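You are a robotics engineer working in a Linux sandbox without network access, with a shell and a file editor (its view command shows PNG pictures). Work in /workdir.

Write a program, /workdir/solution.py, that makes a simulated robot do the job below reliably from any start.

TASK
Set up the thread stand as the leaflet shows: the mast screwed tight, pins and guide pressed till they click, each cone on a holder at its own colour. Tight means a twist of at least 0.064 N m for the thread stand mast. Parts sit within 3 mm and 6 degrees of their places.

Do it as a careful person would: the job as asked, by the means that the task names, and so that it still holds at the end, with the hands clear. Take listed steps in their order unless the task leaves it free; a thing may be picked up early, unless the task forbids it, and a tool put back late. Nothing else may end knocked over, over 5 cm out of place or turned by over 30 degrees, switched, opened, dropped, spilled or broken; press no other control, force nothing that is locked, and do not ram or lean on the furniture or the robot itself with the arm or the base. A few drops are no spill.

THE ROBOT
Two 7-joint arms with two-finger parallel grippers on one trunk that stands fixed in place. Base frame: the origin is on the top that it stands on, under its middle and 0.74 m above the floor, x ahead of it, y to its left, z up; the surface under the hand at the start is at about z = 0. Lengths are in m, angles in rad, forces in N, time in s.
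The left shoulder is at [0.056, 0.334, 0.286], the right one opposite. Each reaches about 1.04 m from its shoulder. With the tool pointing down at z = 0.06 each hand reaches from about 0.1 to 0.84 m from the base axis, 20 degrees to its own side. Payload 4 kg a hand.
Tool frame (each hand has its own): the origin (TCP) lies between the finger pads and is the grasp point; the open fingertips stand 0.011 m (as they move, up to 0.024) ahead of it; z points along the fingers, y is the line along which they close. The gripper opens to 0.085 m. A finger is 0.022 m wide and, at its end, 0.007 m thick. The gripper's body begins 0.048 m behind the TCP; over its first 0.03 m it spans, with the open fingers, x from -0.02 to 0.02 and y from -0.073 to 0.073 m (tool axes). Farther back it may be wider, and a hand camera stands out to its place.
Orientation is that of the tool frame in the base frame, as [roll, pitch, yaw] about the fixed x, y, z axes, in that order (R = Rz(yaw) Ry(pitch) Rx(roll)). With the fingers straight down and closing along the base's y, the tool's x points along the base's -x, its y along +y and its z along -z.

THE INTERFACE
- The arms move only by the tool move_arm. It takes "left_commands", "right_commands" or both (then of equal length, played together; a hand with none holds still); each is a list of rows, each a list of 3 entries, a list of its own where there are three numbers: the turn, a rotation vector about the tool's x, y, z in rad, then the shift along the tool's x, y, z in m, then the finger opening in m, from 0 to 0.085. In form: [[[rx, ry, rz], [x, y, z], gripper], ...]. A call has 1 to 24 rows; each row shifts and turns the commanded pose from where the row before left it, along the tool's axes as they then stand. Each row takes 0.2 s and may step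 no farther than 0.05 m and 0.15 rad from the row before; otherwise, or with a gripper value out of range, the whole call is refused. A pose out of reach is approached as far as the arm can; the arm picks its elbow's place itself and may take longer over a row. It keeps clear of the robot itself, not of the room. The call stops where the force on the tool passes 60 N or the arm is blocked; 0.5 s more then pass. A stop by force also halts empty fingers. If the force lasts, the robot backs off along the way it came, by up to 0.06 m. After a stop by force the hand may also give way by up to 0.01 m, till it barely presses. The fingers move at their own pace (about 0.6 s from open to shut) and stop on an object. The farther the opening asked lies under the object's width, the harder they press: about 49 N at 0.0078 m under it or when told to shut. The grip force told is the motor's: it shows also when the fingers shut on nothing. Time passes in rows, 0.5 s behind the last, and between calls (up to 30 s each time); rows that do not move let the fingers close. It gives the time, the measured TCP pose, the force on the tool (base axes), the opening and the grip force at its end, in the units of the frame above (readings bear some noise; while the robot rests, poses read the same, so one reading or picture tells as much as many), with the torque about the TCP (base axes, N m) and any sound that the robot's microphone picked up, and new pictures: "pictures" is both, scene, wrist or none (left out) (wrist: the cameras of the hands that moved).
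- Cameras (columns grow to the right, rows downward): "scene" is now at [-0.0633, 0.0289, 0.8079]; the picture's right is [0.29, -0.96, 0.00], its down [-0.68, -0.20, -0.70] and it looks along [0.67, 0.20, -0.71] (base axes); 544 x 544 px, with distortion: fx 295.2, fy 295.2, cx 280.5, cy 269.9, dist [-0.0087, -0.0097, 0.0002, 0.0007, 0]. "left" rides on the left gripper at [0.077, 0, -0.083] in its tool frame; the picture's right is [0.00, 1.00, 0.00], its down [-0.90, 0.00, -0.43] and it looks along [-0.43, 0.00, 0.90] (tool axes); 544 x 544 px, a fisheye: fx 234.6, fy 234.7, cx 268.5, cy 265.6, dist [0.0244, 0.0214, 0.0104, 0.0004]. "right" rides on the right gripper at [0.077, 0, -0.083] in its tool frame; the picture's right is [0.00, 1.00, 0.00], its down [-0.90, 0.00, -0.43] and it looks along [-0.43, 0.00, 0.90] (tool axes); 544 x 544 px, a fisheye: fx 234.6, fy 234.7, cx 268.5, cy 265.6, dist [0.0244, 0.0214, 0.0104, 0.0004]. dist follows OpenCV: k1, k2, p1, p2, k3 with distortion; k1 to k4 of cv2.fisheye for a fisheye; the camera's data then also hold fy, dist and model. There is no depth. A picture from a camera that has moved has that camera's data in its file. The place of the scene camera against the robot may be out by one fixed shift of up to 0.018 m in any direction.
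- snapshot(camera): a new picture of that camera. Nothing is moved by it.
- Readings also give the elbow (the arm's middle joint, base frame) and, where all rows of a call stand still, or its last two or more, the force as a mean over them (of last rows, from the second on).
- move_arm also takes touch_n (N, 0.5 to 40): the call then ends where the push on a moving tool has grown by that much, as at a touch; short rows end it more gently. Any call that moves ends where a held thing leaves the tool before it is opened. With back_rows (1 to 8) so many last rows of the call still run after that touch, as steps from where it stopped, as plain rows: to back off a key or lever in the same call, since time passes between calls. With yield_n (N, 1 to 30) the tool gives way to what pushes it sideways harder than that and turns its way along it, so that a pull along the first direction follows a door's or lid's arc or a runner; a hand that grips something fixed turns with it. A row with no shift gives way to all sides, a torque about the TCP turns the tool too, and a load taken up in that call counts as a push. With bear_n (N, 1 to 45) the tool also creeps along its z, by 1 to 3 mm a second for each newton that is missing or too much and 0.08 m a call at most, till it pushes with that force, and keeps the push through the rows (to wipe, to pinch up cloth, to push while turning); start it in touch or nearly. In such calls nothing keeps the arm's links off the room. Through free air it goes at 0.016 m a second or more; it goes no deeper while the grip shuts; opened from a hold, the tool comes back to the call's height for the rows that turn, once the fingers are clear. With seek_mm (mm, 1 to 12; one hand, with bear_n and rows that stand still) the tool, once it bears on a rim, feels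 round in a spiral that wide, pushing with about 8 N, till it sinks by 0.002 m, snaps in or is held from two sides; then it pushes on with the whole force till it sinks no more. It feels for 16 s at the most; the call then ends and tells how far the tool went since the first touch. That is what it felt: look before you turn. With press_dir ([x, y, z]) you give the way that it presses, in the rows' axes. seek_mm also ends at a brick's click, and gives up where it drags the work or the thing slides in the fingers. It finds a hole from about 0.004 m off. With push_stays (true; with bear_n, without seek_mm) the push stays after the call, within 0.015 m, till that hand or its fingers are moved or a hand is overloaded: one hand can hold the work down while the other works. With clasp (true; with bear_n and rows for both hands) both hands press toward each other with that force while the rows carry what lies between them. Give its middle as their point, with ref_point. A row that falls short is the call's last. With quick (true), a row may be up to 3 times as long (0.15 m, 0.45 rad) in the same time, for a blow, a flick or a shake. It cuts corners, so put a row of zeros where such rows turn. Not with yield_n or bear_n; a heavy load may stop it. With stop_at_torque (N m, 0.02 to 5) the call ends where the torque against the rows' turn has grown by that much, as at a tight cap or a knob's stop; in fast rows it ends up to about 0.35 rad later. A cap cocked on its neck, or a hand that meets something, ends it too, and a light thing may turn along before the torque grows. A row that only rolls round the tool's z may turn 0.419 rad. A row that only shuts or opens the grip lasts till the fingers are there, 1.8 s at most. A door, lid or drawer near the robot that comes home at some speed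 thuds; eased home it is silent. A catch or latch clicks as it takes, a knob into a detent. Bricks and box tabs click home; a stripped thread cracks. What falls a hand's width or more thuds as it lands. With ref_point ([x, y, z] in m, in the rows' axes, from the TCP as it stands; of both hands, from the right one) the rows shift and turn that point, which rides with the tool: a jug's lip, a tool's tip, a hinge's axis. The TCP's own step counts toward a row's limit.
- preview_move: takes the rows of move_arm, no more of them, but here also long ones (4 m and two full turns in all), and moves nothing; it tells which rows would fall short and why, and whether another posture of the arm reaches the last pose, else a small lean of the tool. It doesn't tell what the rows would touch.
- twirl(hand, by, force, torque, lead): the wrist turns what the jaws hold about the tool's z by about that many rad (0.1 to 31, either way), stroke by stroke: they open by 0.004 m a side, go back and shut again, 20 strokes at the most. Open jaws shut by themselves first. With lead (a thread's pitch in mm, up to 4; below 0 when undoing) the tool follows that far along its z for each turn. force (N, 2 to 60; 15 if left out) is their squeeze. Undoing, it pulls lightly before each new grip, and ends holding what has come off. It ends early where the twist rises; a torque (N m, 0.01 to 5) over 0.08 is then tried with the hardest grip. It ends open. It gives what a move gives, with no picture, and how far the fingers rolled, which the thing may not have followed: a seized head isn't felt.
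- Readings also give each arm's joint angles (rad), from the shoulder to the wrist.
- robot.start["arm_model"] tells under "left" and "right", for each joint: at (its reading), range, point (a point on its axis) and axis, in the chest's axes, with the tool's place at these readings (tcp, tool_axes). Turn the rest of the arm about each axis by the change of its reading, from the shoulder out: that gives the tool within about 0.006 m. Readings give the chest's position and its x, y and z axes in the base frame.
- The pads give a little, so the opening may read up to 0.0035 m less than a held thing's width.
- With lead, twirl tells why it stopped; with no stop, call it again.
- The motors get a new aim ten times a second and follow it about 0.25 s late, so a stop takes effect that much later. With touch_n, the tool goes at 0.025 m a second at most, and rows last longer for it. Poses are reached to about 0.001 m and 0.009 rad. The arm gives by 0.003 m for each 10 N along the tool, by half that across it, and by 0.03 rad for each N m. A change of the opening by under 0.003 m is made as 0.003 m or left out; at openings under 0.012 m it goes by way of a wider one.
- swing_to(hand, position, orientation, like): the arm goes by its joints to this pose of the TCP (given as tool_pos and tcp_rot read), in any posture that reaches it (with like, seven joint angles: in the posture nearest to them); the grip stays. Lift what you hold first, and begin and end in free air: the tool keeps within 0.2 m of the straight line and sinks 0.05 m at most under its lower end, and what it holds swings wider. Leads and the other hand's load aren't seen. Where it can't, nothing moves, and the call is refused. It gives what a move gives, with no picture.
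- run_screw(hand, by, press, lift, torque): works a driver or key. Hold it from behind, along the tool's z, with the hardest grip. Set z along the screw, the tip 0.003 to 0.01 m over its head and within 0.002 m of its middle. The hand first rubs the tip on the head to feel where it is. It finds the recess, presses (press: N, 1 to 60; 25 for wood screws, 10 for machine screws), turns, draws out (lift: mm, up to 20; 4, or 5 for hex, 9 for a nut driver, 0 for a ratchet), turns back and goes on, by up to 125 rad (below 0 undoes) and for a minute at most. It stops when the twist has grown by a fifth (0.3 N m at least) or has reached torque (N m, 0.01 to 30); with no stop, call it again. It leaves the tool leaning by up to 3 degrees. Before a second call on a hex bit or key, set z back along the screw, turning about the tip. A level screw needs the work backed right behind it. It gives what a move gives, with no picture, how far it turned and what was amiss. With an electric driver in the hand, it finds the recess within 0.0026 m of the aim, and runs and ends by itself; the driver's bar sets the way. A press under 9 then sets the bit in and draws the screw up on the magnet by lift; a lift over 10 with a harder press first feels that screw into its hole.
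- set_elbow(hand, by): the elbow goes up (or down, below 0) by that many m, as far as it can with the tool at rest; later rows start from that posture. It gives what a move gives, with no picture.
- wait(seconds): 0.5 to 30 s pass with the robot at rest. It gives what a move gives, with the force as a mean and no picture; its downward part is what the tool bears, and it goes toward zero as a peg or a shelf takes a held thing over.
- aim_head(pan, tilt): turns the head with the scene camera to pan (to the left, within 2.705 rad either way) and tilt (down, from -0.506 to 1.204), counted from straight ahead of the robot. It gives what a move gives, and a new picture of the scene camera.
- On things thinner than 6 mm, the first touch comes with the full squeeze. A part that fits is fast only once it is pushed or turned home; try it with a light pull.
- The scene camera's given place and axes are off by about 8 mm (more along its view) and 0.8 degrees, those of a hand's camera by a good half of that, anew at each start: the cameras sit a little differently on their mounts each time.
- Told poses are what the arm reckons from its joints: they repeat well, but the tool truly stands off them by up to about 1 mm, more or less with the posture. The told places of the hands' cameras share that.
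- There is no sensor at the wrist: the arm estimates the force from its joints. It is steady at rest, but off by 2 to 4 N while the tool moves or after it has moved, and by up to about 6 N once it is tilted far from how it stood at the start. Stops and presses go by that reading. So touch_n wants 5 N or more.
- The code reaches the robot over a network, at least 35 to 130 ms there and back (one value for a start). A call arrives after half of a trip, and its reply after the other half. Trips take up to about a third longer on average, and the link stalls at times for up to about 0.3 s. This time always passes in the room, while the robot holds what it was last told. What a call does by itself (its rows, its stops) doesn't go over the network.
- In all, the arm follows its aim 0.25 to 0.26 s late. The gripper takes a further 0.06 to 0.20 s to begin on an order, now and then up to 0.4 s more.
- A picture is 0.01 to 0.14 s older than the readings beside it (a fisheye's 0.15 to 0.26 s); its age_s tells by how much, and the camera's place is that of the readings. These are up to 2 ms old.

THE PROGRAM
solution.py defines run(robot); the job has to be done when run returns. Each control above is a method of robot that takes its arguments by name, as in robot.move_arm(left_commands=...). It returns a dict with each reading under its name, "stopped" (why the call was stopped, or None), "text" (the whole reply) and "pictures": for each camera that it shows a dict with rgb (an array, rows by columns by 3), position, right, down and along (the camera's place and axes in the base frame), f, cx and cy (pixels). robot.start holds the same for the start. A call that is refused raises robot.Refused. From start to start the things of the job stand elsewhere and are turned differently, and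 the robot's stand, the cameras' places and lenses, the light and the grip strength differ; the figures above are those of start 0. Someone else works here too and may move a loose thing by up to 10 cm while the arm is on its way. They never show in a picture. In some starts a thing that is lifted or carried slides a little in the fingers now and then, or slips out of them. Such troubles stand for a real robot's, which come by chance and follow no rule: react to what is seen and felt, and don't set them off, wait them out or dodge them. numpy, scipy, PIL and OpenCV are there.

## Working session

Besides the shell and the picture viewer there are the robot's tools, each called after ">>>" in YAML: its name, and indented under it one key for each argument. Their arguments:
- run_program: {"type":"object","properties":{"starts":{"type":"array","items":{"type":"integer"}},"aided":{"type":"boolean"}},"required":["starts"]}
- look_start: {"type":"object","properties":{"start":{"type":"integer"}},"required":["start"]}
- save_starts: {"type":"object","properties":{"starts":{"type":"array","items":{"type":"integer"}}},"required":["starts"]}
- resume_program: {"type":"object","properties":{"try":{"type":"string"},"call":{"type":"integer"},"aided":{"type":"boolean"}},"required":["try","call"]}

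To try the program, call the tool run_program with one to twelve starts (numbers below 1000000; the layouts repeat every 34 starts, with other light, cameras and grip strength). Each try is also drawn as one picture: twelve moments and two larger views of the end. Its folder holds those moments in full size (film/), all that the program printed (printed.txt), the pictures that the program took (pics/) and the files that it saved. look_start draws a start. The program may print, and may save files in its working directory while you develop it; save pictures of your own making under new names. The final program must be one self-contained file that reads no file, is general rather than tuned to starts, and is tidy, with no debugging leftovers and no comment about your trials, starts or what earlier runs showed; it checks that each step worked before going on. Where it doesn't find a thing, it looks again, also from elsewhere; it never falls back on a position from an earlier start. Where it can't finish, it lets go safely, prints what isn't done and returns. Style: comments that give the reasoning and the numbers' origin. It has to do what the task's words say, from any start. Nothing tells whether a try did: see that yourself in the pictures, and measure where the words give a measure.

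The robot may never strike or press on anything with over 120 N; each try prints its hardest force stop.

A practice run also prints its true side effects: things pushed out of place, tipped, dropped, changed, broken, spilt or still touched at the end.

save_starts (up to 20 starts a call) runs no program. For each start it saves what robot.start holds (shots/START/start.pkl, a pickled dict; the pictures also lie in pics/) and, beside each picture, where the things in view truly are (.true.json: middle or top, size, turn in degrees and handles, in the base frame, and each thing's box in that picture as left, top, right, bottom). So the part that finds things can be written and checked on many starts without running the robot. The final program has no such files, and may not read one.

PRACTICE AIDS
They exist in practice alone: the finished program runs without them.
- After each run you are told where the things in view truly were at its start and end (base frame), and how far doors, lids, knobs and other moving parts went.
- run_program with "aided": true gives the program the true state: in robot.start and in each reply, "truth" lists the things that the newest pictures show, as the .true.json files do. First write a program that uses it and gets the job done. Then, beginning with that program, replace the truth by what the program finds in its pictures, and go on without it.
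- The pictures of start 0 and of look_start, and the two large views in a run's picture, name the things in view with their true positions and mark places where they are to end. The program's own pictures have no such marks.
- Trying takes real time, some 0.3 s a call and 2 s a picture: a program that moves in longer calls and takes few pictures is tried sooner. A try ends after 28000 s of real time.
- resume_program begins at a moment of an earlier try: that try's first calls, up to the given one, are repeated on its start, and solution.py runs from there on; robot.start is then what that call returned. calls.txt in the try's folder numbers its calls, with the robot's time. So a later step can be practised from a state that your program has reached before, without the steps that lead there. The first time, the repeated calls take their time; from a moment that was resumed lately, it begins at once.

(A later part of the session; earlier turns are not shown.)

```bash
cd /workdir/dev && cat src/30_plan.py src/35_choose.py src/40_arm.py
```

```text
# ----------------------------------------------------------------------------------------------
# The hand's shape and the arm's reach
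# ----------------------------------------------------------------------------------------------
UPPER_ARM, FOREARM, WRIST_TO_TCP = 0.4208, 0.3144, 0.3095   # from robot.start["arm_model"]
MOST_REACH = 0.718   # shoulder to wrist; the arm is straight at 0.735
MOST_ROLL = 2.85     # the last joint ends at 3.05 rad
FINE = 0.0135        # between the poses of a way at which the room is checked
CORNERS = np.array(list(itertools.product((0, 1), repeat=3)))


def fingertip(opening):
    """How far the tips stand ahead of the TCP. They swing on 57 mm links: 24 mm shut, 11 mm open."""
    return 0.024 - 0.0572 * (1 - np.sqrt(1 - (opening / 0.1144 - 0.087) ** 2))


@cache
def hand_boxes(opening):
    """The hand as boxes (low corner, high corner) in tool axes, measured in side views of it."""
    tip, y, links = fingertip(opening), opening / 2, 0.062 + 0.13 * opening
    finger = [[(-0.011, y, tip - 0.038), (0.011, y + 0.009, tip)],
              [(-0.015, y, tip - 0.048), (0.015, y + 0.030, tip - 0.036)],
              [(-0.020, max(y - 0.008, min(y, 0.013)), -0.05), (0.020, y + 0.042, tip - 0.046)]]
    other = [[(lo[0], -hi[1], lo[2]), (hi[0], -lo[1], hi[2])] for lo, hi in finger]
    return np.array(finger + other + [
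        [(-0.020, -links, -0.100), (0.020, links, -0.048)],     # links and palm
        [(-0.037, -0.015, -0.330), (0.037, 0.015, -0.098)],     # the round wrist, as three boxes
        [(-0.028, -0.028, -0.330), (0.028, 0.028, -0.098)],
        [(-0.015, -0.037, -0.330), (0.015, 0.037, -0.098)],
        [(-0.057, -0.017, -0.120), (-0.030, 0.017, -0.080)],    # box opposite the camera
        [(0.065, -0.014, -0.116), (0.100, 0.014, -0.080)],      # camera
        [(0.030, -0.008, -0.128), (0.070, 0.008, -0.100)],      # its bracket
        [(0.030, -0.045, -0.165), (0.078, 0.045, -0.140)],      # ledge on the wrist
        [(-0.055, -0.055, -0.360), (0.055, 0.055, -0.250)]])    # wrist joint


def between_pads(part, poses):
    """How wide the part is between the pads of the hand at these poses, and over what length they touch it."""
    axis = poses.local(part.at(part.kind.levels))
    radii = part.kind.radii * (np.abs(axis - [0, 0, 0.004]) < [0.011, 0.002, 0.018]).all(-1)   # less their ends
    widest = radii.max(-1)
    return 2 * widest, 0.001 * (radii > np.maximum(widest[..., None] - 0.001, 0)).sum(-1)


@cache
def hand_corners(opening):
    boxes = hand_boxes(opening)
    return np.concatenate([boxes[:, c, (0, 1, 2)] for c in CORNERS])


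def posture(shoulder, pose):
    """Joint angles with the elbow straight up, all counted about the upright arm's z or y."""
    wrist = pose.p - WRIST_TO_TCP * pose.R[..., 2] - shoulder
    swing = np.arctan2(wrist[..., 1], wrist[..., 0])
    cos = (length(wrist) ** 2 - UPPER_ARM ** 2 - FOREARM ** 2) / (2 * UPPER_ARM * FOREARM)
    bend = np.arccos(np.clip(cos, -1, 1))
    lift = angle_between(wrist, UP) - np.arctan2(FOREARM * np.sin(bend), UPPER_ARM + FOREARM * np.cos(bend))
    forearm = about(UP, swing) @ about([0, 1, 0], lift + bend)
    m = np.swapaxes(forearm, -1, -2) @ pose.R * [-1, -1, 1]
    return np.stack([swing, lift, 0 * swing, bend, np.arctan2(m[..., 1, 2], m[..., 0, 2]),
                     np.arccos(np.clip(m[..., 2, 2], -1, 1)), np.arctan2(m[..., 2, 1], -m[..., 2, 0])], -1)


def reached(shoulder, q):
    """The reverse of posture."""
    upper = about(UP, q[..., 0]) @ about([0, 1, 0], q[..., 1])
    fore = upper @ about([0, 1, 0], q[..., 3])
    R = fore @ Rotation.from_euler("ZYZ", q[..., 4:]).as_matrix() * [-1, -1, 1]
    return Pose(shoulder + UPPER_ARM * upper[..., 2] + FOREARM * fore[..., 2] + WRIST_TO_TCP * R[..., 2], R)


def strain(shoulder, pose, slack=0.0):
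    """0 for an easy pose, rising toward the ends of the arm's range, infinite beyond them."""
    wrist = pose.p - WRIST_TO_TCP * pose.R[..., 2] - shoulder
    q = np.abs(posture(shoulder, pose))
    # Each term is 0 where it begins to be awkward and 1 at the limit. The joints end at 2.53 (elbow),
    # 2.04 (wrist bend) and 3.05; a straight wrist, or one over the shoulder, is singular.
    terms = np.stack([(length(wrist) - 0.66) / (MOST_REACH - 0.66), (0.30 - length(wrist[..., :2])) / 0.12,
                      (q[..., 3] - 2.2) / 0.25, (q[..., 4] - 1.3) / 0.8, (q[..., 5] - 1.7) / 0.25,
                      (0.6 - q[..., 5]) / 0.35, (q[..., 6] - 2.5) / (MOST_ROLL - 2.5), (q[..., 0] - 1.9) / 0.5])
    return np.where(terms.max(0) > 1 + slack, np.inf, (np.maximum(terms, 0) ** 2).sum(0))


def steps_for(a, b, step):
    """A row may turn by 0.15 rad or shift by 0.05 m, so 3 rad count as a metre."""
    shift, angle = apart(a, b)
    return max(np.max(shift), np.max(angle) / 3, 1e-6) / step


def line(a, b, step):
    """Poses on the straight way from a (left out) to b."""
    s = np.linspace(0, 1, int(np.ceil(steps_for(a, b, step))) + 1)[1:]
    return Pose(a.p + np.outer(s, b.p - a.p), a.R @ turn(np.outer(s, turn_vector(a.R.T @ b.R))))


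def arc(shoulder, a, b, bend):
    """Poses FINE apart from a (left out) to b. The tool turns as with all joints moving evenly, so that
    none runs into its end. Its place follows them too or, given a bend, a line bowed out by that much."""
    def at(s):
        poses = reached(shoulder, np.outer(1 - s, posture(shoulder, a)) + np.outer(s, posture(shoulder, b)))
        return poses if bend is None else Pose(a.p + np.outer(s, b.p - a.p) + np.outer(np.sin(np.pi * s), bend), poses.R)

    coarse = at(np.linspace(0, 1, 17))
    return at(np.linspace(0, 1, int(16 * steps_for(coarse[:-1], coarse[1:], FINE)) + 2)[1:])


def rows_for(start, poses, opening):
    return [[turn_vector(a.R.T @ b.R).tolist(), (a.R.T @ (b.p - a.p)).tolist(), float(opening)]
            for a, b in itertools.pairwise([start, *poses])]


# ----------------------------------------------------------------------------------------------
# What stands where, and the choice of grips and routes among it
# ----------------------------------------------------------------------------------------------
SHOULDERS = {"left": np.array([0.06, 0.33, 0.286]), "right": np.array([0.06, -0.33, 0.286])}
ARM_BASES = [at_height(s, z) + 0.06 * circle(UP, 20) for s in SHOULDERS.values() for z in np.arange(0, 0.36, 0.02)]
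LEAFLET_TOP = 0.27
WIDE_GAP, NARROW_GAP = 0.023, 0.011   # how much wider than the part the fingers come in, and let go
LIFT = 0.04     # straight up after a grip: out of a collar 16 mm deep, with room for a slide
HOVER = 0.026   # a carried part waits this far over its place, since it may have slid down in the fingers


class Table:
    def __init__(self):
        self.foot = self.board = None
        self.collars = []   # the wooden stands of the pins
        self.loose = []     # parts that are not on the stand yet
        self.done = []      # (kind, colour) of those that are
        self.given_up = []  # what was taken for a part, but can't be reached
        self.leaflet_line = BOARD_HALF[1] + 0.01   # it stands no nearer to the board's middle than this

    def seat(self, kind, colour=None):
        return Part(kind, at_height(self.foot.ring(colour) if colour else self.foot.centre, HANDLING[kind].seat), UP)

    @property
    def stand(self):
        return [self.seat(*step) for step in self.done]

    def parts(self, but=None):
        return [p for p in self.stand + self.collars + self.loose + self.given_up if p is not but]

    def obstacles(self, parts):
        points = np.concatenate([p.surface for p in parts + self.foot.bosses] + ARM_BASES)
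        return points[points[:, 2] > self.floor(points) + 0.002]

    def floor(self, points, wider=0.0):
        """The height of the table, board, foot or leaflet under the points."""
        from_foot = length((points - self.foot.centre)[..., :2])
        z = np.where(from_foot < FOOT_RADIUS + 0.003, FOOT_TOP, 0.0)
        if self.board is None:   # only the room right round the foot is known to be low
            return np.where(from_foot > 0.28, LEAFLET_TOP, z)
        # The leaflet, 0.42 m wide, leans back at 60 degrees from a line along the board.
        along, out = np.moveaxis(self.board.local(points), -1, 0)
        behind = (np.abs(along) < 0.27 + wider) & (out < 0.46 + wider)
        leaflet = behind * np.clip((out + wider - self.leaflet_line) * np.tan(rad(60)), 0, LEAFLET_TOP)
        return np.maximum(np.maximum(z, leaflet), BOARD_TOP * (self.board.outside(points) < 0.003))

    def headroom(self, side, poses, opening, held=None):
        """How far the hand, its load and the arm stay above the floor."""
        corners = hand_corners(opening)
        points = poses.world(np.vstack([corners, held.surface[::7]]) if held else corners)
        swing, lift = posture(SHOULDERS[side], poses).T[:2]
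        elbow = SHOULDERS[side] + UPPER_ARM * (heading(swing) * np.sin(lift)[:, None] + np.outer(np.cos(lift), UP))
        links = np.concatenate([np.linspace(end, elbow, 6)[1:] for end in
                                (SHOULDERS[side] + 0 * elbow, poses.p - WRIST_TO_TCP * poses.R[..., 2])])
        return min((points[..., 2] - self.floor(points)).min(), (links[..., 2] - 0.055 - self.floor(links, 0.04)).min())


def clearance(poses, opening, points, held=None):
    """How near the hand or its load comes to any of the points, up to 0.03 m."""
    axes = np.moveaxis(poses.R, 2, 0)
    x, y, z = local = np.float32(axes @ points.T - (axes * poses.p).sum(2, keepdims=True)).reshape(3, -1)
    near = local[:, (np.abs(x) < np.where(z > -0.05, 0.05, 0.13)) & (np.abs(y) < 0.11) & (np.abs(z + 0.16) < 0.22)]
    low, high = np.float32(np.moveaxis(hand_boxes(opening)[..., None], 1, 0))
    gap = np.sqrt((np.maximum(np.maximum(low - near, near - high), 0) ** 2).sum(1).min(initial=0.03 ** 2))
    if held:
        near = local[:, x * x + y * y + z * z < 0.19 ** 2].T
        h = (near - held.base) @ held.axis
        out = length(near - held.at(h)) - (held.kind.wire[0] + 0.008 if held.kind.wire else held.kind.radius)
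        gap = np.hypot(np.maximum(out, 0), np.maximum(np.maximum(-h, h - held.kind.height), 0)).min(initial=gap)
    return gap


def crowding(gap, wanted):
    return np.inf if gap < 0.002 else 4 * max(1 - gap / wanted, 0) ** 2


def in_order(costs, rest):
    """Yields (cost, result), cheapest first. rest(i) gives the remainder of choice i's cost, and its
    result; that takes long, so it is only asked for choices that can still be the cheapest."""
    waiting = []
    for i in np.argsort(costs)[:np.isfinite(costs).sum()]:
        while waiting and waiting[0][0] <= costs[i]:
            yield heapq.heappop(waiting)[::2]
        more, result = rest(i)
        if np.isfinite(more):
            heapq.heappush(waiting, (costs[i] + more, i, result))
    while waiting:
        yield heapq.heappop(waiting)[::2]


NO_WAY = (np.inf, None)
SPINS = rad(np.arange(0, 360, 12.0))
LEANS = rad([0, *(s * a for a in (8, 15, 22, 30, 38, 45, 52, 60, 68, 75, 83, 90, 100, 110, 120) for s in (1, -1))])


def slant(poses):
    return angle_between(poses.R[..., 2], -UP)


def placing(held, target, near):
    """The tool pose, turned as little as may be from the axes near, that puts the held part at target."""
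    R = shortest_turn(near @ held.axis, target.axis) @ near
    return Pose(target.middle - R @ held.middle, R)


@dataclass(frozen=True, eq=False)
class Place:
    """Where a part is to be put: its middle, its tilt, and from how far above it must come straight down."""
    middle: np.ndarray
    tilt: float = 0.0
    depth: float = 0.0


def placings(table, side, held, place, parts):
    """The ways to lower a held part onto its place, among the parts, and to draw back from it."""
    lean = np.arctan2(held.axis[0], -held.axis[2])
    pitch = lean - np.copysign(place.tilt, lean)
    R = about(UP, SPINS) @ about([0, 1, 0], pitch) @ pointing_down(UP, 0).R
    poses = Pose(place.middle - R @ held.middle, R)
    rises = np.outer(np.linspace(0, max(place.depth, 0.028) + HOVER, 7), UP)
    costs = np.maximum(*(strain(SHOULDERS[side], poses.shifted(rises[i])) for i in (0, -1)))
    if place.tilt > rad(60):   # a lying part is easiest to take with its top toward the arm
        costs += 2 * angle_between(R @ held.axis, at_height(SHOULDERS[side] - place.middle, 0)) ** 2
    if not np.isfinite(costs).any():
        return iter(())
    mates = [p for p in parts if length((p.base - place.middle)[:2]) < 0.002]   # they pass between the fingers
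    around = table.obstacles([p for p in parts if p not in mates])
    around = around[length((around - place.middle)[:, :2]) < 0.17 + 0.25 * np.sin(slant(poses[0]))]
    opening = between_pads(held, Pose(held.middle * [0, 1, 0], np.eye(3)))[0] + NARROW_GAP

    def rest(i):
        path = Pose(poses.p[i] + rises, R[[i] * len(rises)])
        cost = crowding(clearance(path, opening, around), 0.012)
        if np.isfinite(cost) and table.headroom(side, path[:1], opening) > 0.001 and all(
                clearance(path[:1], opening, p.surface) > 0.001 for p in mates):
            return cost, poses[i]
        return NO_WAY

    return in_order(costs, rest)


def backed_off(grip):
    """Where the hand waits before a grip: back along its fingers, with their tips above the cones."""
    back = np.clip((0.135 - grip.p[..., 2]) / np.cos(slant(grip)), 0.055, 0.11)
    return grip.shifted(-back[..., None] * grip.R[..., 2])


def above_floor(table, poses, opening):
    """The poses, raised where the fingertips would come within 2 mm of the floor."""
    fingers = poses.world(hand_corners(opening).reshape(8, -1, 3)[:, [0, 3]].reshape(-1, 3))
    return poses.shifted(np.multiply.outer(np.maximum(table.floor(fingers) + 0.002 - fingers[..., 2], 0).max(-1), UP))


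@dataclass(frozen=True, eq=False)
class Grip:
    pose: Pose
    width: float     # of the part between the pads
    opening: float   # with which the fingers come in


def grips(table, side, part, low, others, then):
    """The ways to take a part with the pads beginning at low along it. The fingers close across its axis,
    and the hand may lean against that axis, for reach or room. then(held) is the cost of going on so."""
    spin, lean = (x.ravel() for x in np.meshgrid(SPINS, LEANS))
    y = about(part.axis, spin) @ (unit(np.cross(UP, part.axis)) if part.tilt > 0.1 else across(part.axis)[0])
    z = turn(y * lean[:, None]) @ -part.axis
    width = 2 * np.interp(low + 0.010, part.kind.levels, part.kind.radii)
    # The part's axis crosses the pads 12 mm from their end, and their lowest corner is at low.
    poses = Pose(part.at(low + 0.012 * np.cos(lean) + 0.011 * np.abs(np.sin(lean))) - z * (fingertip(width) - 0.012),
                 np.stack([np.cross(y, z), y, z], -1))
    poses = above_floor(table, poses, width)
    # A lying pin is so low that the fingers go on down till they touch what it lies on.
    widths, contact = between_pads(part, poses.shifted(-0.002 * UP) if part.kind is PIN and part.lies else poses)
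    # With the camera close to the part's axis, the part would hide its own place.
    camera_off_axis = length(np.cross(poses.world(np.array([[0.077, 0, -0.083]]))[:, 0] - part.base, part.axis))
    costs = (0.3 * (slant(poses) / rad(25)) ** 2 + 0.3 * (lean / rad(25)) ** 2 + ramp(contact, 0.009, 0.003) ** 2
             + ramp(camera_off_axis, 0.06, 0.03) ** 2
             + np.max([strain(SHOULDERS[side], q) for q in (poses, backed_off(poses), poses.shifted(LIFT * UP))], 0))
    costs[(slant(poses) > rad(62)) | (contact < 0.003)] = np.inf
    around = table.obstacles(others)
    around = around[length((around - part.middle)[:, :2]) < 0.35]

    def room(i):
        path = batch([poses[i].shifted(LIFT * UP), *line(backed_off(poses[i]), poses[i], 0.02)])
        for gap, penalty in ((WIDE_GAP, 0), (NARROW_GAP, 0.7)):
            opening = widths[i] + gap
            cost = crowding(clearance(path, opening, around), 0.012)
            if np.isfinite(cost) and table.headroom(side, path, opening) > 0.001 < clearance(path, opening, part.surface):
                return cost + penalty, Grip(poses[i], widths[i], opening)
        return NO_WAY

    by_lean = costs.reshape(len(LEANS), -1)

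    def best_of_lean(k):
        cost, grip = next(in_order(by_lean[k], lambda i: room(k * len(SPINS) + i)), NO_WAY)
        return (cost - by_lean[k].min() + then(part.held_in(grip.pose)), grip) if grip else NO_WAY

    return in_order(by_lean.min(1), best_of_lean)


@dataclass(frozen=True, eq=False)
class Route:
    top: Pose      # up to here,
    across: Pose   # along these,
    goal: Pose     # and down to here


def routes(table, side, start, goal, opening, held):
    shoulder, around = SHOULDERS[side], table.obstacles(table.parts())

    def inward(point):
        return unit(at_height(shoulder - point, 0))

    def raised(pose, level):
        """Straight up or, at the end of the reach, also toward the shoulder."""
        rise = max(level - pose.p[2], 0)
        higher = [pose.shifted(rise * share * (UP + pull * inward(pose.p)))
                  for share in (1, 0.75, 0.5, 0.25) for pull in (0, 0.3, 0.8)]
        return [*higher, pose][np.argmax([*np.isfinite(strain(shoulder, batch(higher))), True])]

    choices, costs, level = [], [], max(start.p[2], goal.p[2])
    back, aside = inward((start.p + goal.p) / 2), unit(np.cross(UP, goal.p - start.p))
    for rise in (0, 0.03, 0.06, 0.10, 0.15, 0.21):
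        a, b = (raised(q, min(level + rise, 0.37)) for q in (start, goal))
        for bend in (0 * UP, None, 0.05 * aside, -0.05 * aside, 0.12 * aside, -0.12 * aside, 0.15 * back + 0.08 * UP):
            poses = arc(shoulder, a, b, bend)
            height = poses.p[:, 2].max() - level   # a load is kept low, so that it can't fall far
            choices.append(Route(a, poses, goal))
            costs.append(0.007 * len(poses) + (7 if held else 1) * height + (0.05 if bend is None else length(bend))
                         + 0.2 * strain(shoulder, poses, slack=0.15).mean())

    def room(poses):
        points = around[around[:, 2] > poses.p[:, 2].min() - (0.19 if held else 0.06)]
        return min(clearance(poses, opening, points, held), table.headroom(side, poses, opening, held))

    hemmed_in = room(batch([start])) < 0.004   # then up is the way out, however tight

    def rest(i):
        route = choices[i]
        cost = crowding(room(route.across), 0.024)
        if np.isfinite(cost):
            cost += crowding(room(line(route.across[-1], goal, FINE)), 0.006)
            cost += 0 if hemmed_in else crowding(room(line(start, route.top, FINE)), 0.006)
        return cost, route

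    return in_order(np.array(costs), rest)


# ----------------------------------------------------------------------------------------------
# Driving one arm
# ----------------------------------------------------------------------------------------------
OPEN = 0.085
STIFFNESS = 2200.0   # N/m, of arm and pads together when pressing down
JOINT_SIGNS = {"left": (-1, 1, 1, 1, 1, 1, 1), "right": (1, 1, -1, 1, -1, 1, -1)}   # against posture()


class Arm:
    def __init__(self, robot, side):
        self.robot, self.side, self.shoulder = robot, side, SHOULDERS[side]
        self.eye = Eye()
        self.opening = OPEN    # as asked for
        self.held = None       # the part in the fingers, in tool axes
        self.clicked = self.parked = False
        self.free_force = 0.0
        self.note(robot.start)

    def note(self, reply):
        axes = Rotation.from_euler("xyz", reply[self.side + "_tcp_rot"]).as_matrix()
        self.pose = Pose(np.array(reply[self.side + "_tool_pos"], float), axes)
        self.width, self.force = reply[self.side + "_grip_width"], reply[self.side + "_force"][2]
        heard = str(reply.get("heard"))
        self.clicked = "snap" in heard or self.clicked and "pop" not in heard   # it pops when it comes out again
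        return reply.get("stopped")

    @property
    def load(self):
        return self.held.carried_by(self.pose)

    @property
    def gap(self):
        """How far apart the fingers are meant to be."""
        return round(self.width, 3) if self.held else self.opening

    @property
    def push(self):
        return self.force - self.free_force

    def play(self, rows, **options):
        """Returns whether a touch ended the rows."""
        self.parked = False
        for i in range(0, len(rows), 24):
            stopped = self.note(self.robot.move_arm(**{self.side + "_commands": rows[i:i + 24]}, **options))
            if self.held and (self.width < 0.003 or "left the tool" in str(stopped)):
                lost, self.held = self.load, None
                raise Dropped(lost)
            if stopped and not (options and "as was asked" in stopped):
                raise Trouble(f"the {self.side} arm was stopped: {stopped}")
            if stopped:
                return True
        return False

    def move(self, goal, step=0.03, **options):
        return self.play(rows_for(self.pose, line(self.pose, goal, step), self.opening), **options)

    def nudge(self, up):
        self.move(self.pose.shifted(up * UP))

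    def feel_to(self, goal):
        """A slow move among things, which should touch none."""
        if self.move(goal, step=0.005, touch_n=12):
            self.nudge(0.01)
            raise Trouble("the hand met something on its way")

    def settle(self, goal, within=0.0004):
        """Friction leaves the tool up to a millimetre short, so ask for the remainder again."""
        for _ in range(5):
            shift, angle = apart(self.pose, goal)
            if shift < within and angle < 12 * within:
                break
            self.move(goal, step=0.01)

    def grip(self, opening):
        self.opening = opening
        self.move(self.pose)

    def let_go(self):
        opening, self.held = self.gap + NARROW_GAP, None
        self.grip(opening)

    def rise(self, by):
        """Up, or back along the fingers too if straight up is out of reach."""
        for way in (UP, unit(UP - self.pose.R[:, 2]), -self.pose.R[:, 2]):
            if np.isfinite(strain(self.shoulder, self.pose.shifted(by * way), slack=0.2)):
                return self.move(self.pose.shifted(by * way), step=0.012)

    def hop(self, goal):
        """A short way over things: up first and down last."""
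        top = max(self.pose.p[2], goal.p[2])
        self.settle(Pose(at_height(self.pose.p, top), self.pose.R), 0.002)
        self.settle(Pose(at_height(goal.p, top), goal.R), 0.0015)
        self.settle(goal)

    def lower(self, by, force=7):
        """Straight down till something bears; returns whether something did. A touch is told 0.25 s late,
        so rows of 1.5 mm overshoot by some 4 N; longer ones serve where no touch is expected. The force
        reading wanders while the arm moves, so a touch counts when it recurs at the same height."""
        self.free_force, self.clicked, lowest, last = self.force, False, self.pose.p[2] - by, np.inf
        down = self.pose.R.T @ -UP
        for _ in range(5):
            way = self.pose.p[2] - lowest
            steps = [0.0015] * 8 + [0.003] * int((way - 0.028) / 0.003) if way > 0.05 else []
            steps += [0.0015] * max(int((way - sum(steps)) / 0.0015 + 1), 1)
            if not self.play([[[0, 0, 0], (down * step).tolist(), self.opening] for step in steps], touch_n=force):
                return False
            if self.clicked or self.pose.p[2] > last - 0.0012:
                break
            last = self.pose.p[2]
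        return True

    def press(self, most, lowest):
        """Press down till it clicks, the push is most, or the tool has sunk to lowest; then ease off."""
        for _ in range(25):
            if self.clicked or self.push > most - 1 or self.pose.p[2] < lowest:
                break
            self.nudge(-np.clip((most - self.push) / STIFFNESS, 0.0008, 0.003))
        hardest = self.push
        self.ease()
        return hardest

    def ease(self):
        """Take the push off but for a little, so as not to pull on what has just been put there."""
        for _ in range(4):
            if self.push > 5:
                self.nudge((self.push - 3) / STIFFNESS * 0.9)

    def look(self):
        self.note(self.robot.wait(seconds=0.5))   # the picture is up to 0.26 s old
        return View(self.robot.snapshot(camera=self.side)["pictures"][self.side], self.eye, self.pose, self.width)

    def can_follow(self, route):
        poses = [route.top, *route.across.thinned(max(4, len(route.across) // 21 + 1)), route.goal]
        preview = self.robot.preview_move(**{self.side + "_commands": rows_for(self.pose, poses, self.opening)})
        return "every row is in reach" in preview["text"]

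    def follow(self, route):
        """Up, across and down in separate calls: the arm would cut the corners of a single one."""
        stride, end, goal = 2 if self.held else 3, route.across[-1], route.goal
        if apart(self.pose, route.top)[0] > 0.002:
            self.move(route.top, stride * FINE)
        self.play(rows_for(self.pose, route.across.thinned(stride), self.opening))
        shift, angle = apart(self.pose, end)
        if shift > 0.015 or angle > 0.08:
            raise Trouble(f"the {self.side} arm fell short of its way")
        self.settle(end, 0.002)
        if length(end.p - goal.p) > 0.06:
            self.move(goal.shifted(0.04 * unit(end.p - goal.p)), stride * FINE)
        if apart(self.pose, goal)[0] > 0.002:
            self.feel_to(goal)
        self.settle(goal, 0.001)

    @property
    def parking(self):
        """Out to its own side, above everything on the table, with all joints near their middles."""
        out = np.copysign(rad(45), self.shoulder[1])
        return pointing_down(at_height(self.shoulder + 0.40 * heading(out), 0.36), out + np.pi)

    def climb(self):
        """To parking height, drawing in toward the shoulder as far as the reach asks."""
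        for _ in range(2):
            self.rise(np.clip(self.parking.p[2] - self.pose.p[2], 0, 0.08))
        out = at_height(self.pose.p - self.shoulder, 0)
        self.move(Pose(at_height(self.shoulder + unit(out) * np.clip(length(out), 0.3, 0.55), self.parking.p[2]), self.pose.R))

    def swing_home(self):
        """By the joints, which also undoes what posture the elbow has drifted into. Begin high up."""
        pose = self.parking
        self.note(self.robot.swing_to(hand=self.side, position=pose.p.tolist(),
                                      orientation=Rotation.from_matrix(pose.R).as_euler("xyz").tolist(),
                                      like=(posture(self.shoulder, pose) * JOINT_SIGNS[self.side]).tolist()))
        self.parked = True


class Dropped(Trouble):
    def __init__(self, part):
        super().__init__(f"the {part.kind.name} slipped out of the fingers")
        self.part = part
```

```bash
cd /workdir/dev && sed -n 1,300p src/50_job.py
```

```text
# ----------------------------------------------------------------------------------------------
# The job
# ----------------------------------------------------------------------------------------------
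# The leaflet's steps, each a list of (kind, colour of its place); within a step the order is free.
STEPS = [[(MAST, None)], [(PIN, c) for c in COLOURS], [(HOLDER, c) for c in COLOURS],
         [(CONES[c], c) for c in COLOURS], [(GUIDE, None)]]
TWIST = 0.2        # N m: three times what the task calls tight, half of what the fingers can give
HARDEST = 53       # N: a click takes up to 45, and the arm stops itself at 60
MOST_TROUBLES = 12  # in a row, before the job is given up
# Where to feel for a hole, in units of the step between tries. Across the fingers a part is centred
# by them, so the first tries are along them.
FEELING = sorted(((x + y % 2 / 2, y * 0.87) for x in range(-4, 4) for y in range(-2, 3)),
                 key=lambda q: np.hypot(q[0], 1.4 * q[1]))[:15]


def called(step):
    kind, colour = step
    return f"{kind.name} at {colour}" if kind in (PIN, HOLDER) else kind.name


class Job:
    def __init__(self, robot):
        self.robot, self.table = robot, Table()
        self.arms = [Arm(robot, side) for side in SHOULDERS]
        self.workers = []   # the arms that reach the stand and whose cameras are calibrated
        self.slack = None   # the step whose part is on the stand, but not yet screwed or clicked home
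        self.hint = None    # where a part that has gone was last
        self.searched = False   # a whole round of looking has just failed
        self.random = np.random.default_rng(0)

    # -- getting about -------------------------------------------------------------------------
    def travel(self, arm, goal):
        """Returns False, with this arm unmoved, if there is no way there."""
        for other in self.arms:
            if other is not arm:
                self.park(other)
        return self.go(arm, goal)

    def go(self, arm, goal):
        for _, route in itertools.islice(routes(self.table, arm.side, arm.pose, goal, arm.gap, arm.held), 5):
            if arm.can_follow(route):
                arm.follow(route)
                return True
        return False

    def park(self, arm):
        if not arm.parked:
            if not (self.table.foot and self.go(arm, arm.parking)):
                arm.climb()
            arm.swing_home()

    def look_down_on(self, point, arm, spin):
        """A view from over point, or as near to there as the arm reaches. The camera is turned by spin
        from the last joint's middle."""
        out = at_height(point - arm.shoulder, 0)
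        farthest = np.sqrt((MOST_REACH - 0.012) ** 2 - (point[2] + WRIST_TO_TCP - arm.shoulder[2]) ** 2)
        place = at_height(arm.shoulder + unit(out) * np.clip(length(out), 0.24, farthest), point[2])
        arm.opening = OPEN
        if self.travel(arm, pointing_down(place, np.arctan2(out[1], out[0]) + np.pi + spin)):
            return [arm.look()]
        return []

    def nearest_arm(self, point):
        return min(self.workers, key=lambda a: abs(length((point - a.shoulder)[:2]) - 0.45) + 0.12 * a.parked)

    def reach_over(self, point, opening):
        """Bring a hand over point with its fingers straight down and its last joint in mid range."""
        poses = pointing_down(np.tile(point, (len(SPINS), 1)), SPINS)
        for arm in sorted(self.workers, key=lambda a: a.parked):
            costs = strain(arm.shoulder, poses) + posture(arm.shoulder, poses)[:, 6] ** 2
            around = self.table.obstacles([p for p in self.table.parts() if length((p.base - point)[:2]) > 0.01])
            for i in np.flatnonzero(np.isfinite(costs)):
                costs[i] += 3 * crowding(clearance(batch([poses[i], poses[i].shifted(-0.03 * UP)]), opening, around), 0.012)
            arm.opening = opening
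            if np.isfinite(costs.min()) and self.travel(arm, poses[costs.argmin()]):
                return arm
        raise Trouble("neither hand gets over the stand")

    # -- finding things ------------------------------------------------------------------------
    def get_ready(self):
        """Learn how the hands' cameras sit, and what stands where."""
        table = self.table
        for arm in self.arms:   # both out of the way before either swings
            if not arm.parked:
                arm.climb()
        for arm in self.arms:
            arm.swing_home()
        table.foot = self.foot_from_head()
        seen = {arm: self.calibrated_views(arm) for arm in self.arms}
        views = [view for some in seen.values() for view in some]
        if not views:
            raise Trouble("neither hand gets over the foot")
        board, green = spot_board(views, table.foot.centre)
        collared = search(COLLARED, views, board.centre, 0.35, [], 3, lambda p: board.outside(p) < -0.015)
        if green < 0.5 or not collared:
            raise Trouble("the board with its pins was not found")
        # The pins stand on the board's far side from the leaflet.
        side = -np.sign(board.local(np.mean([c.base for c in collared], 0))[1])
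        table.board = board = replace(board, toward_leaflet=side * board.toward_leaflet)
        self.workers = [arm for arm in self.arms if seen[arm]]
        for end in sorted((-0.2, 0.2), key=lambda s: self.nearest_arm(board.centre + s * board.along).parked):
            views += self.survey(board.centre + end * board.along)
        for kind in (*CONES.values(), HOLDER, MAST, GUIDE, PIN):
            self.add_found(kind, views, board.centre, 0.45)

    def foot_from_head(self):
        picture = self.robot.snapshot(camera="scene")["pictures"]["scene"]
        for pan in (0.0, 0.7, -0.7, None):
            score, foot = spot_foot(View(picture, Eye()), (0.5, 0.0), 0.6)
            if score > 0.03:
                return foot
            if pan is not None:
                picture = self.robot.aim_head(pan=pan, tilt=0.9)["pictures"]["scene"]
        raise Trouble("the foot of the stand was not found")

    def calibrated_views(self, arm):
        """Views of the foot's rings from two heights, two places and two sides tell the camera's mount.
        There are none if the arm does not get down over the foot."""
        for _ in range(3):
            arm.eye, views, feet = Eye(), [], []
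            for back, z, spin in ((0.12, 0.22, -1.75), (0, 0.22, -1.75), (0, 0.15, -1.75), (0, 0.15, 1.75), (0.12, 0.22, 1.75)):
                centre = self.table.foot.centre
                seen = self.look_down_on(at_height(centre + back * unit(at_height(arm.shoulder - centre, 0)), z), arm, spin)
                if not seen and z < 0.2 and len(views) < 3:
                    return []
                for view in seen:
                    score, foot = spot_foot(view, centre, 0.2)
                    if score > 0.1:
                        self.table.foot = foot
                        views.append(view)
                        feet.append(foot)
            if len(views) >= 4:
                foot, share = calibrate(feet, views)
                if share > 0.7:
                    self.table.foot = foot
                    balance(foot, views)
                    return views
        raise Trouble(f"the {arm.side} camera could not be calibrated on the foot")

    def survey(self, point, height=0.23, turned=0.0):
        """Two views of a spot, from opposite sides."""
        arm = self.nearest_arm(point)
        spins = (-1.4, 1.4) if posture(arm.shoulder, arm.pose)[6] > 0 else (1.4, -1.4)   # the nearer one first
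        return [view for spin in spins for view in self.look_down_on(at_height(point, height), arm, spin + turned)]

    def open_steps(self, kind=None):
        return [step for steps in STEPS for step in steps if step not in self.table.done and kind in (None, step[0])]

    def missing(self, kind):
        return len(self.open_steps(kind)) - sum(p.kind is kind for p in self.table.loose)

    def add_found(self, kind, views, near, half):
        """Search the views for what is missing of a kind: on and round the board, then in unlikelier places."""
        table, board = self.table, self.table.board

        def in_reach(point):
            return min(length((point - arm.shoulder)[:2]) for arm in self.workers) < 0.88

        def on_stand(point):
            return length((point - table.foot.centre)[:2]) < FOOT_RADIUS + 0.04

        if kind is PIN and views:
            for pin in search(COLLARED, views, near, half, table.parts(), 3 - len(table.collars),
                              lambda p: board.outside(p) < -0.015):
                table.collars.append(replace(pin, kind=COLLAR))
                table.loose.append(replace(pin, kind=PIN))
        places = [(BOARD_TOP / 2, lambda p: board.outside(p) < 0.25 and table.floor(p) < 0.03 and in_reach(p)),
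                  (FOOT_TOP + 0.003, on_stand),
                  (0.0, lambda p: table.floor(p) >= 0.03 and board.outside(p) < 0.12)]   # at the leaflet's edge
        places += [(0.11, on_stand)] * (kind is GUIDE)   # on top of the cones
        for level, allowed in places:
            if views and self.missing(kind) > 0:
                for part in search(kind, views, near, half, table.parts(), self.missing(kind), allowed, level):
                    table.loose.append(part)
                    if (table.floor(part.surface) > part.surface[:, 2] + 0.012).any() and not on_stand(part.middle):
                        table.leaflet_line = max(table.leaflet_line, board.local(part.surface)[:, 1].max())

    def find(self, kind):
        """Look round, from where it was last, till all parts of the kind are accounted for."""
        board = self.table.board
        points = [board.centre + a * board.along + b * board.toward_leaflet
                  for a, b in ((0, -0.03), (0.18, 0), (-0.18, 0), (0.36, 0), (-0.36, 0), (0.12, -0.2), (-0.12, -0.2))]
        if self.hint is not None:
            points = [self.hint, *sorted(points, key=lambda p: length(p - self.hint))]
        askew = self.random.uniform(-0.04, 0.04, 3) * self.searched   # a second round must see things otherwise
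        self.searched = True
        for point in points:
            views = self.survey(point + askew, 0.23 + askew[2], 20 * askew[0])
            for view in views:
                self.follow_foot(view)
                self.follow_others(view)
            for step in self.open_steps(kind):   # a part that fell may have fallen onto its seat
                if kind in (HOLDER, *CONES.values()) and views and self.missing(kind) and self.is_seated(step, views, 0.7):
                    self.table.done.append(step)
            self.add_found(kind, views, point, 0.3)
            if self.missing(kind) <= 0:
                self.searched = False
                return
        raise Trouble(f"a {kind.name} was not found")

    def note_drop(self, part):
        """What slips out right over its seat or collar has most likely gone in. The next step will check."""
        table, self.hint = self.table, part.middle
        for step in self.open_steps(part.kind):
            if part.kind in (MAST, PIN, GUIDE) and length((table.seat(*step).base - part.base)[:2]) < 0.015:
                table.done.append(step)
                self.slack = step
        for collar in table.collars:
            filled = any(length(p.base - collar.base) < 0.01 for p in table.loose)
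            if part.kind is PIN and not filled and length((collar.base - part.base)[:2]) < 0.025:
                table.loose.append(replace(collar, kind=PIN))

    def follow_foot(self, view, hidden_by=()):
        """Each arm's reckoning is off by about a millimetre in its own way, and the foot may get moved,
        so it is measured anew in every view. Returns False if the view shows that it has gone."""
        table = self.table
        others = [*table.parts(), *hidden_by]
        foot, found = fit_foot(table.foot, [view], others)
        if found.count > 100 and found.share < 0.5:
            _, foot = spot_foot(view, table.foot.centre, 0.15)
            foot, found = fit_foot(foot or table.foot, [view], hidden_by, (10, 7, 4, 2.5, 1.5))
        if found.count > 40 and found.share >= (0.5 if found.count > 100 else 0.65):
            table.foot = foot
        return found.share >= 0.5 or found.count <= 100

    def follow_others(self, view, but=None):
        """Anything else near the hand that has plainly gone from its place is sought in this view."""
        table = self.table
        for part in [p for p in table.loose if p is not but and p.kind is not PIN]:
            if length(part.middle - view.camera.p) < 0.35 and view.sees(part.surface[::9]).mean() > 0.8:
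                found = fit([part], [view], 0.004, 0.05, table.parts(but=part), (5, 3, 1.5))
                if found.count > 50 and found.share < 0.3:
                    for moved in search(part.kind, [view], part.middle, 0.15, table.parts(but=part), 1, np.any):
                        table.loose[table.loose.index(part)] = moved

    def locate(self, part, views):
        """The part as these close views show it."""
        table = self.table
        for collar in table.collars:   # it shows better than the pin in it
            if part.kind is PIN and not part.lies and length(collar.base - part.base) < 0.006:
                found = refit(replace(collar, kind=COLLARED), views, [p for p in table.parts(but=part) if p is not collar])
                return replace(found.part, kind=PIN) if found.share > 0.45 else None
        found = refit(part, views, table.parts(but=part))
        return found.part if found.support > 0.45 and found.count > 20 else None

    def is_seated(self, step, views, support=0.45):
        """Whether the views show the step's part on its seat."""
        seat = self.table.seat(*step)
        others = [self.table.seat(*s) for s in self.table.done if s != step]
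        found = fit([seat], views, (0.001, 0.001, 0.004), 0.02, others + self.table.foot.bosses, pivot=seat.base)
        return found.support > support and found.share > 0.3 and abs(found.part.base[2] - seat.base[2]) < 0.0035

    # -- choosing ------------------------------------------------------------------------------
    def place_for(self, step):
        spec = HANDLING[step[0]]
        return Place(self.table.seat(*step).middle, depth=spec.entry - spec.seat)

    def ways_to_put(self, arm, held, places, but=None):
        """(cost, pose, place), the cheapest first."""
        parts = self.table.parts(but)
        ways = [zip(placings(self.table, arm.side, held, place, parts), itertools.repeat(place)) for place in places]
        return ((cost, pose, place) for (cost, pose), place in heapq.merge(*ways, key=lambda way: way[0][0]))

    def ways_to_take(self, part, places):
        """(cost, arm, grip, the part as meant) for the grips from which it can be put on one of the places."""
        def by(arm, meant, low):
            def then(held):
                return next(self.ways_to_put(arm, held, places, but=part), NO_WAY)[0]
            return ((cost + 0.25 * arm.parked + 0.4 * lows.index(low), arm, grip, meant)
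                    for cost, grip in grips(self.table, arm.side, meant, low, self.table.parts(but=part), then))
        lows = HANDLING[part.kind].grips[:None if part.lies else 1]
        ends = [part, Part(PIN, part.at(PIN.height), -part.axis)] if part.kind is PIN and part.lies else [part]   # they are alike
        return heapq.merge(*itertools.starmap(by, itertools.product(self.workers, ends, lows)), key=lambda way: way[0])

    def free_places(self, kind, tilt, but=None):
        """The three roomiest spots of the board, to put a part down on for a new grip."""
        table = self.table
        spots = grid(table.board.centre, 0.3, 0.02, BOARD_TOP).reshape(-1, 3)
        room = np.min([length((spots - p.middle)[:, :2]) - (0.06 if p.kind.wire else 0.03) for p in table.parts(but)]
                      + [length((spots - table.foot.centre)[:, :2]) - FOOT_RADIUS, -table.board.outside(spots)], 0)
        places = []
        for _ in range(3):
            spot = spots[room.argmax()]
            places.append(Place(spot + UP * kind.resting_height(tilt), tilt))
            room[length(spots - spot) < 0.06] = -np.inf
        return places

    # -- taking, carrying, putting down ----------------------------------------------------------
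    def take(self, listed, ways):
        table = self.table
        for _, arm, grip, part in itertools.islice(ways, 5):
            arm.opening, pose = grip.opening, grip.pose
            if self.travel(arm, backed_off(pose)):
                break
        else:
            raise Trouble(f"the hand found no way to the {listed.kind.name}")
        table.loose[table.loose.index(listed)] = part
        self.hint, views = part.middle, []
```

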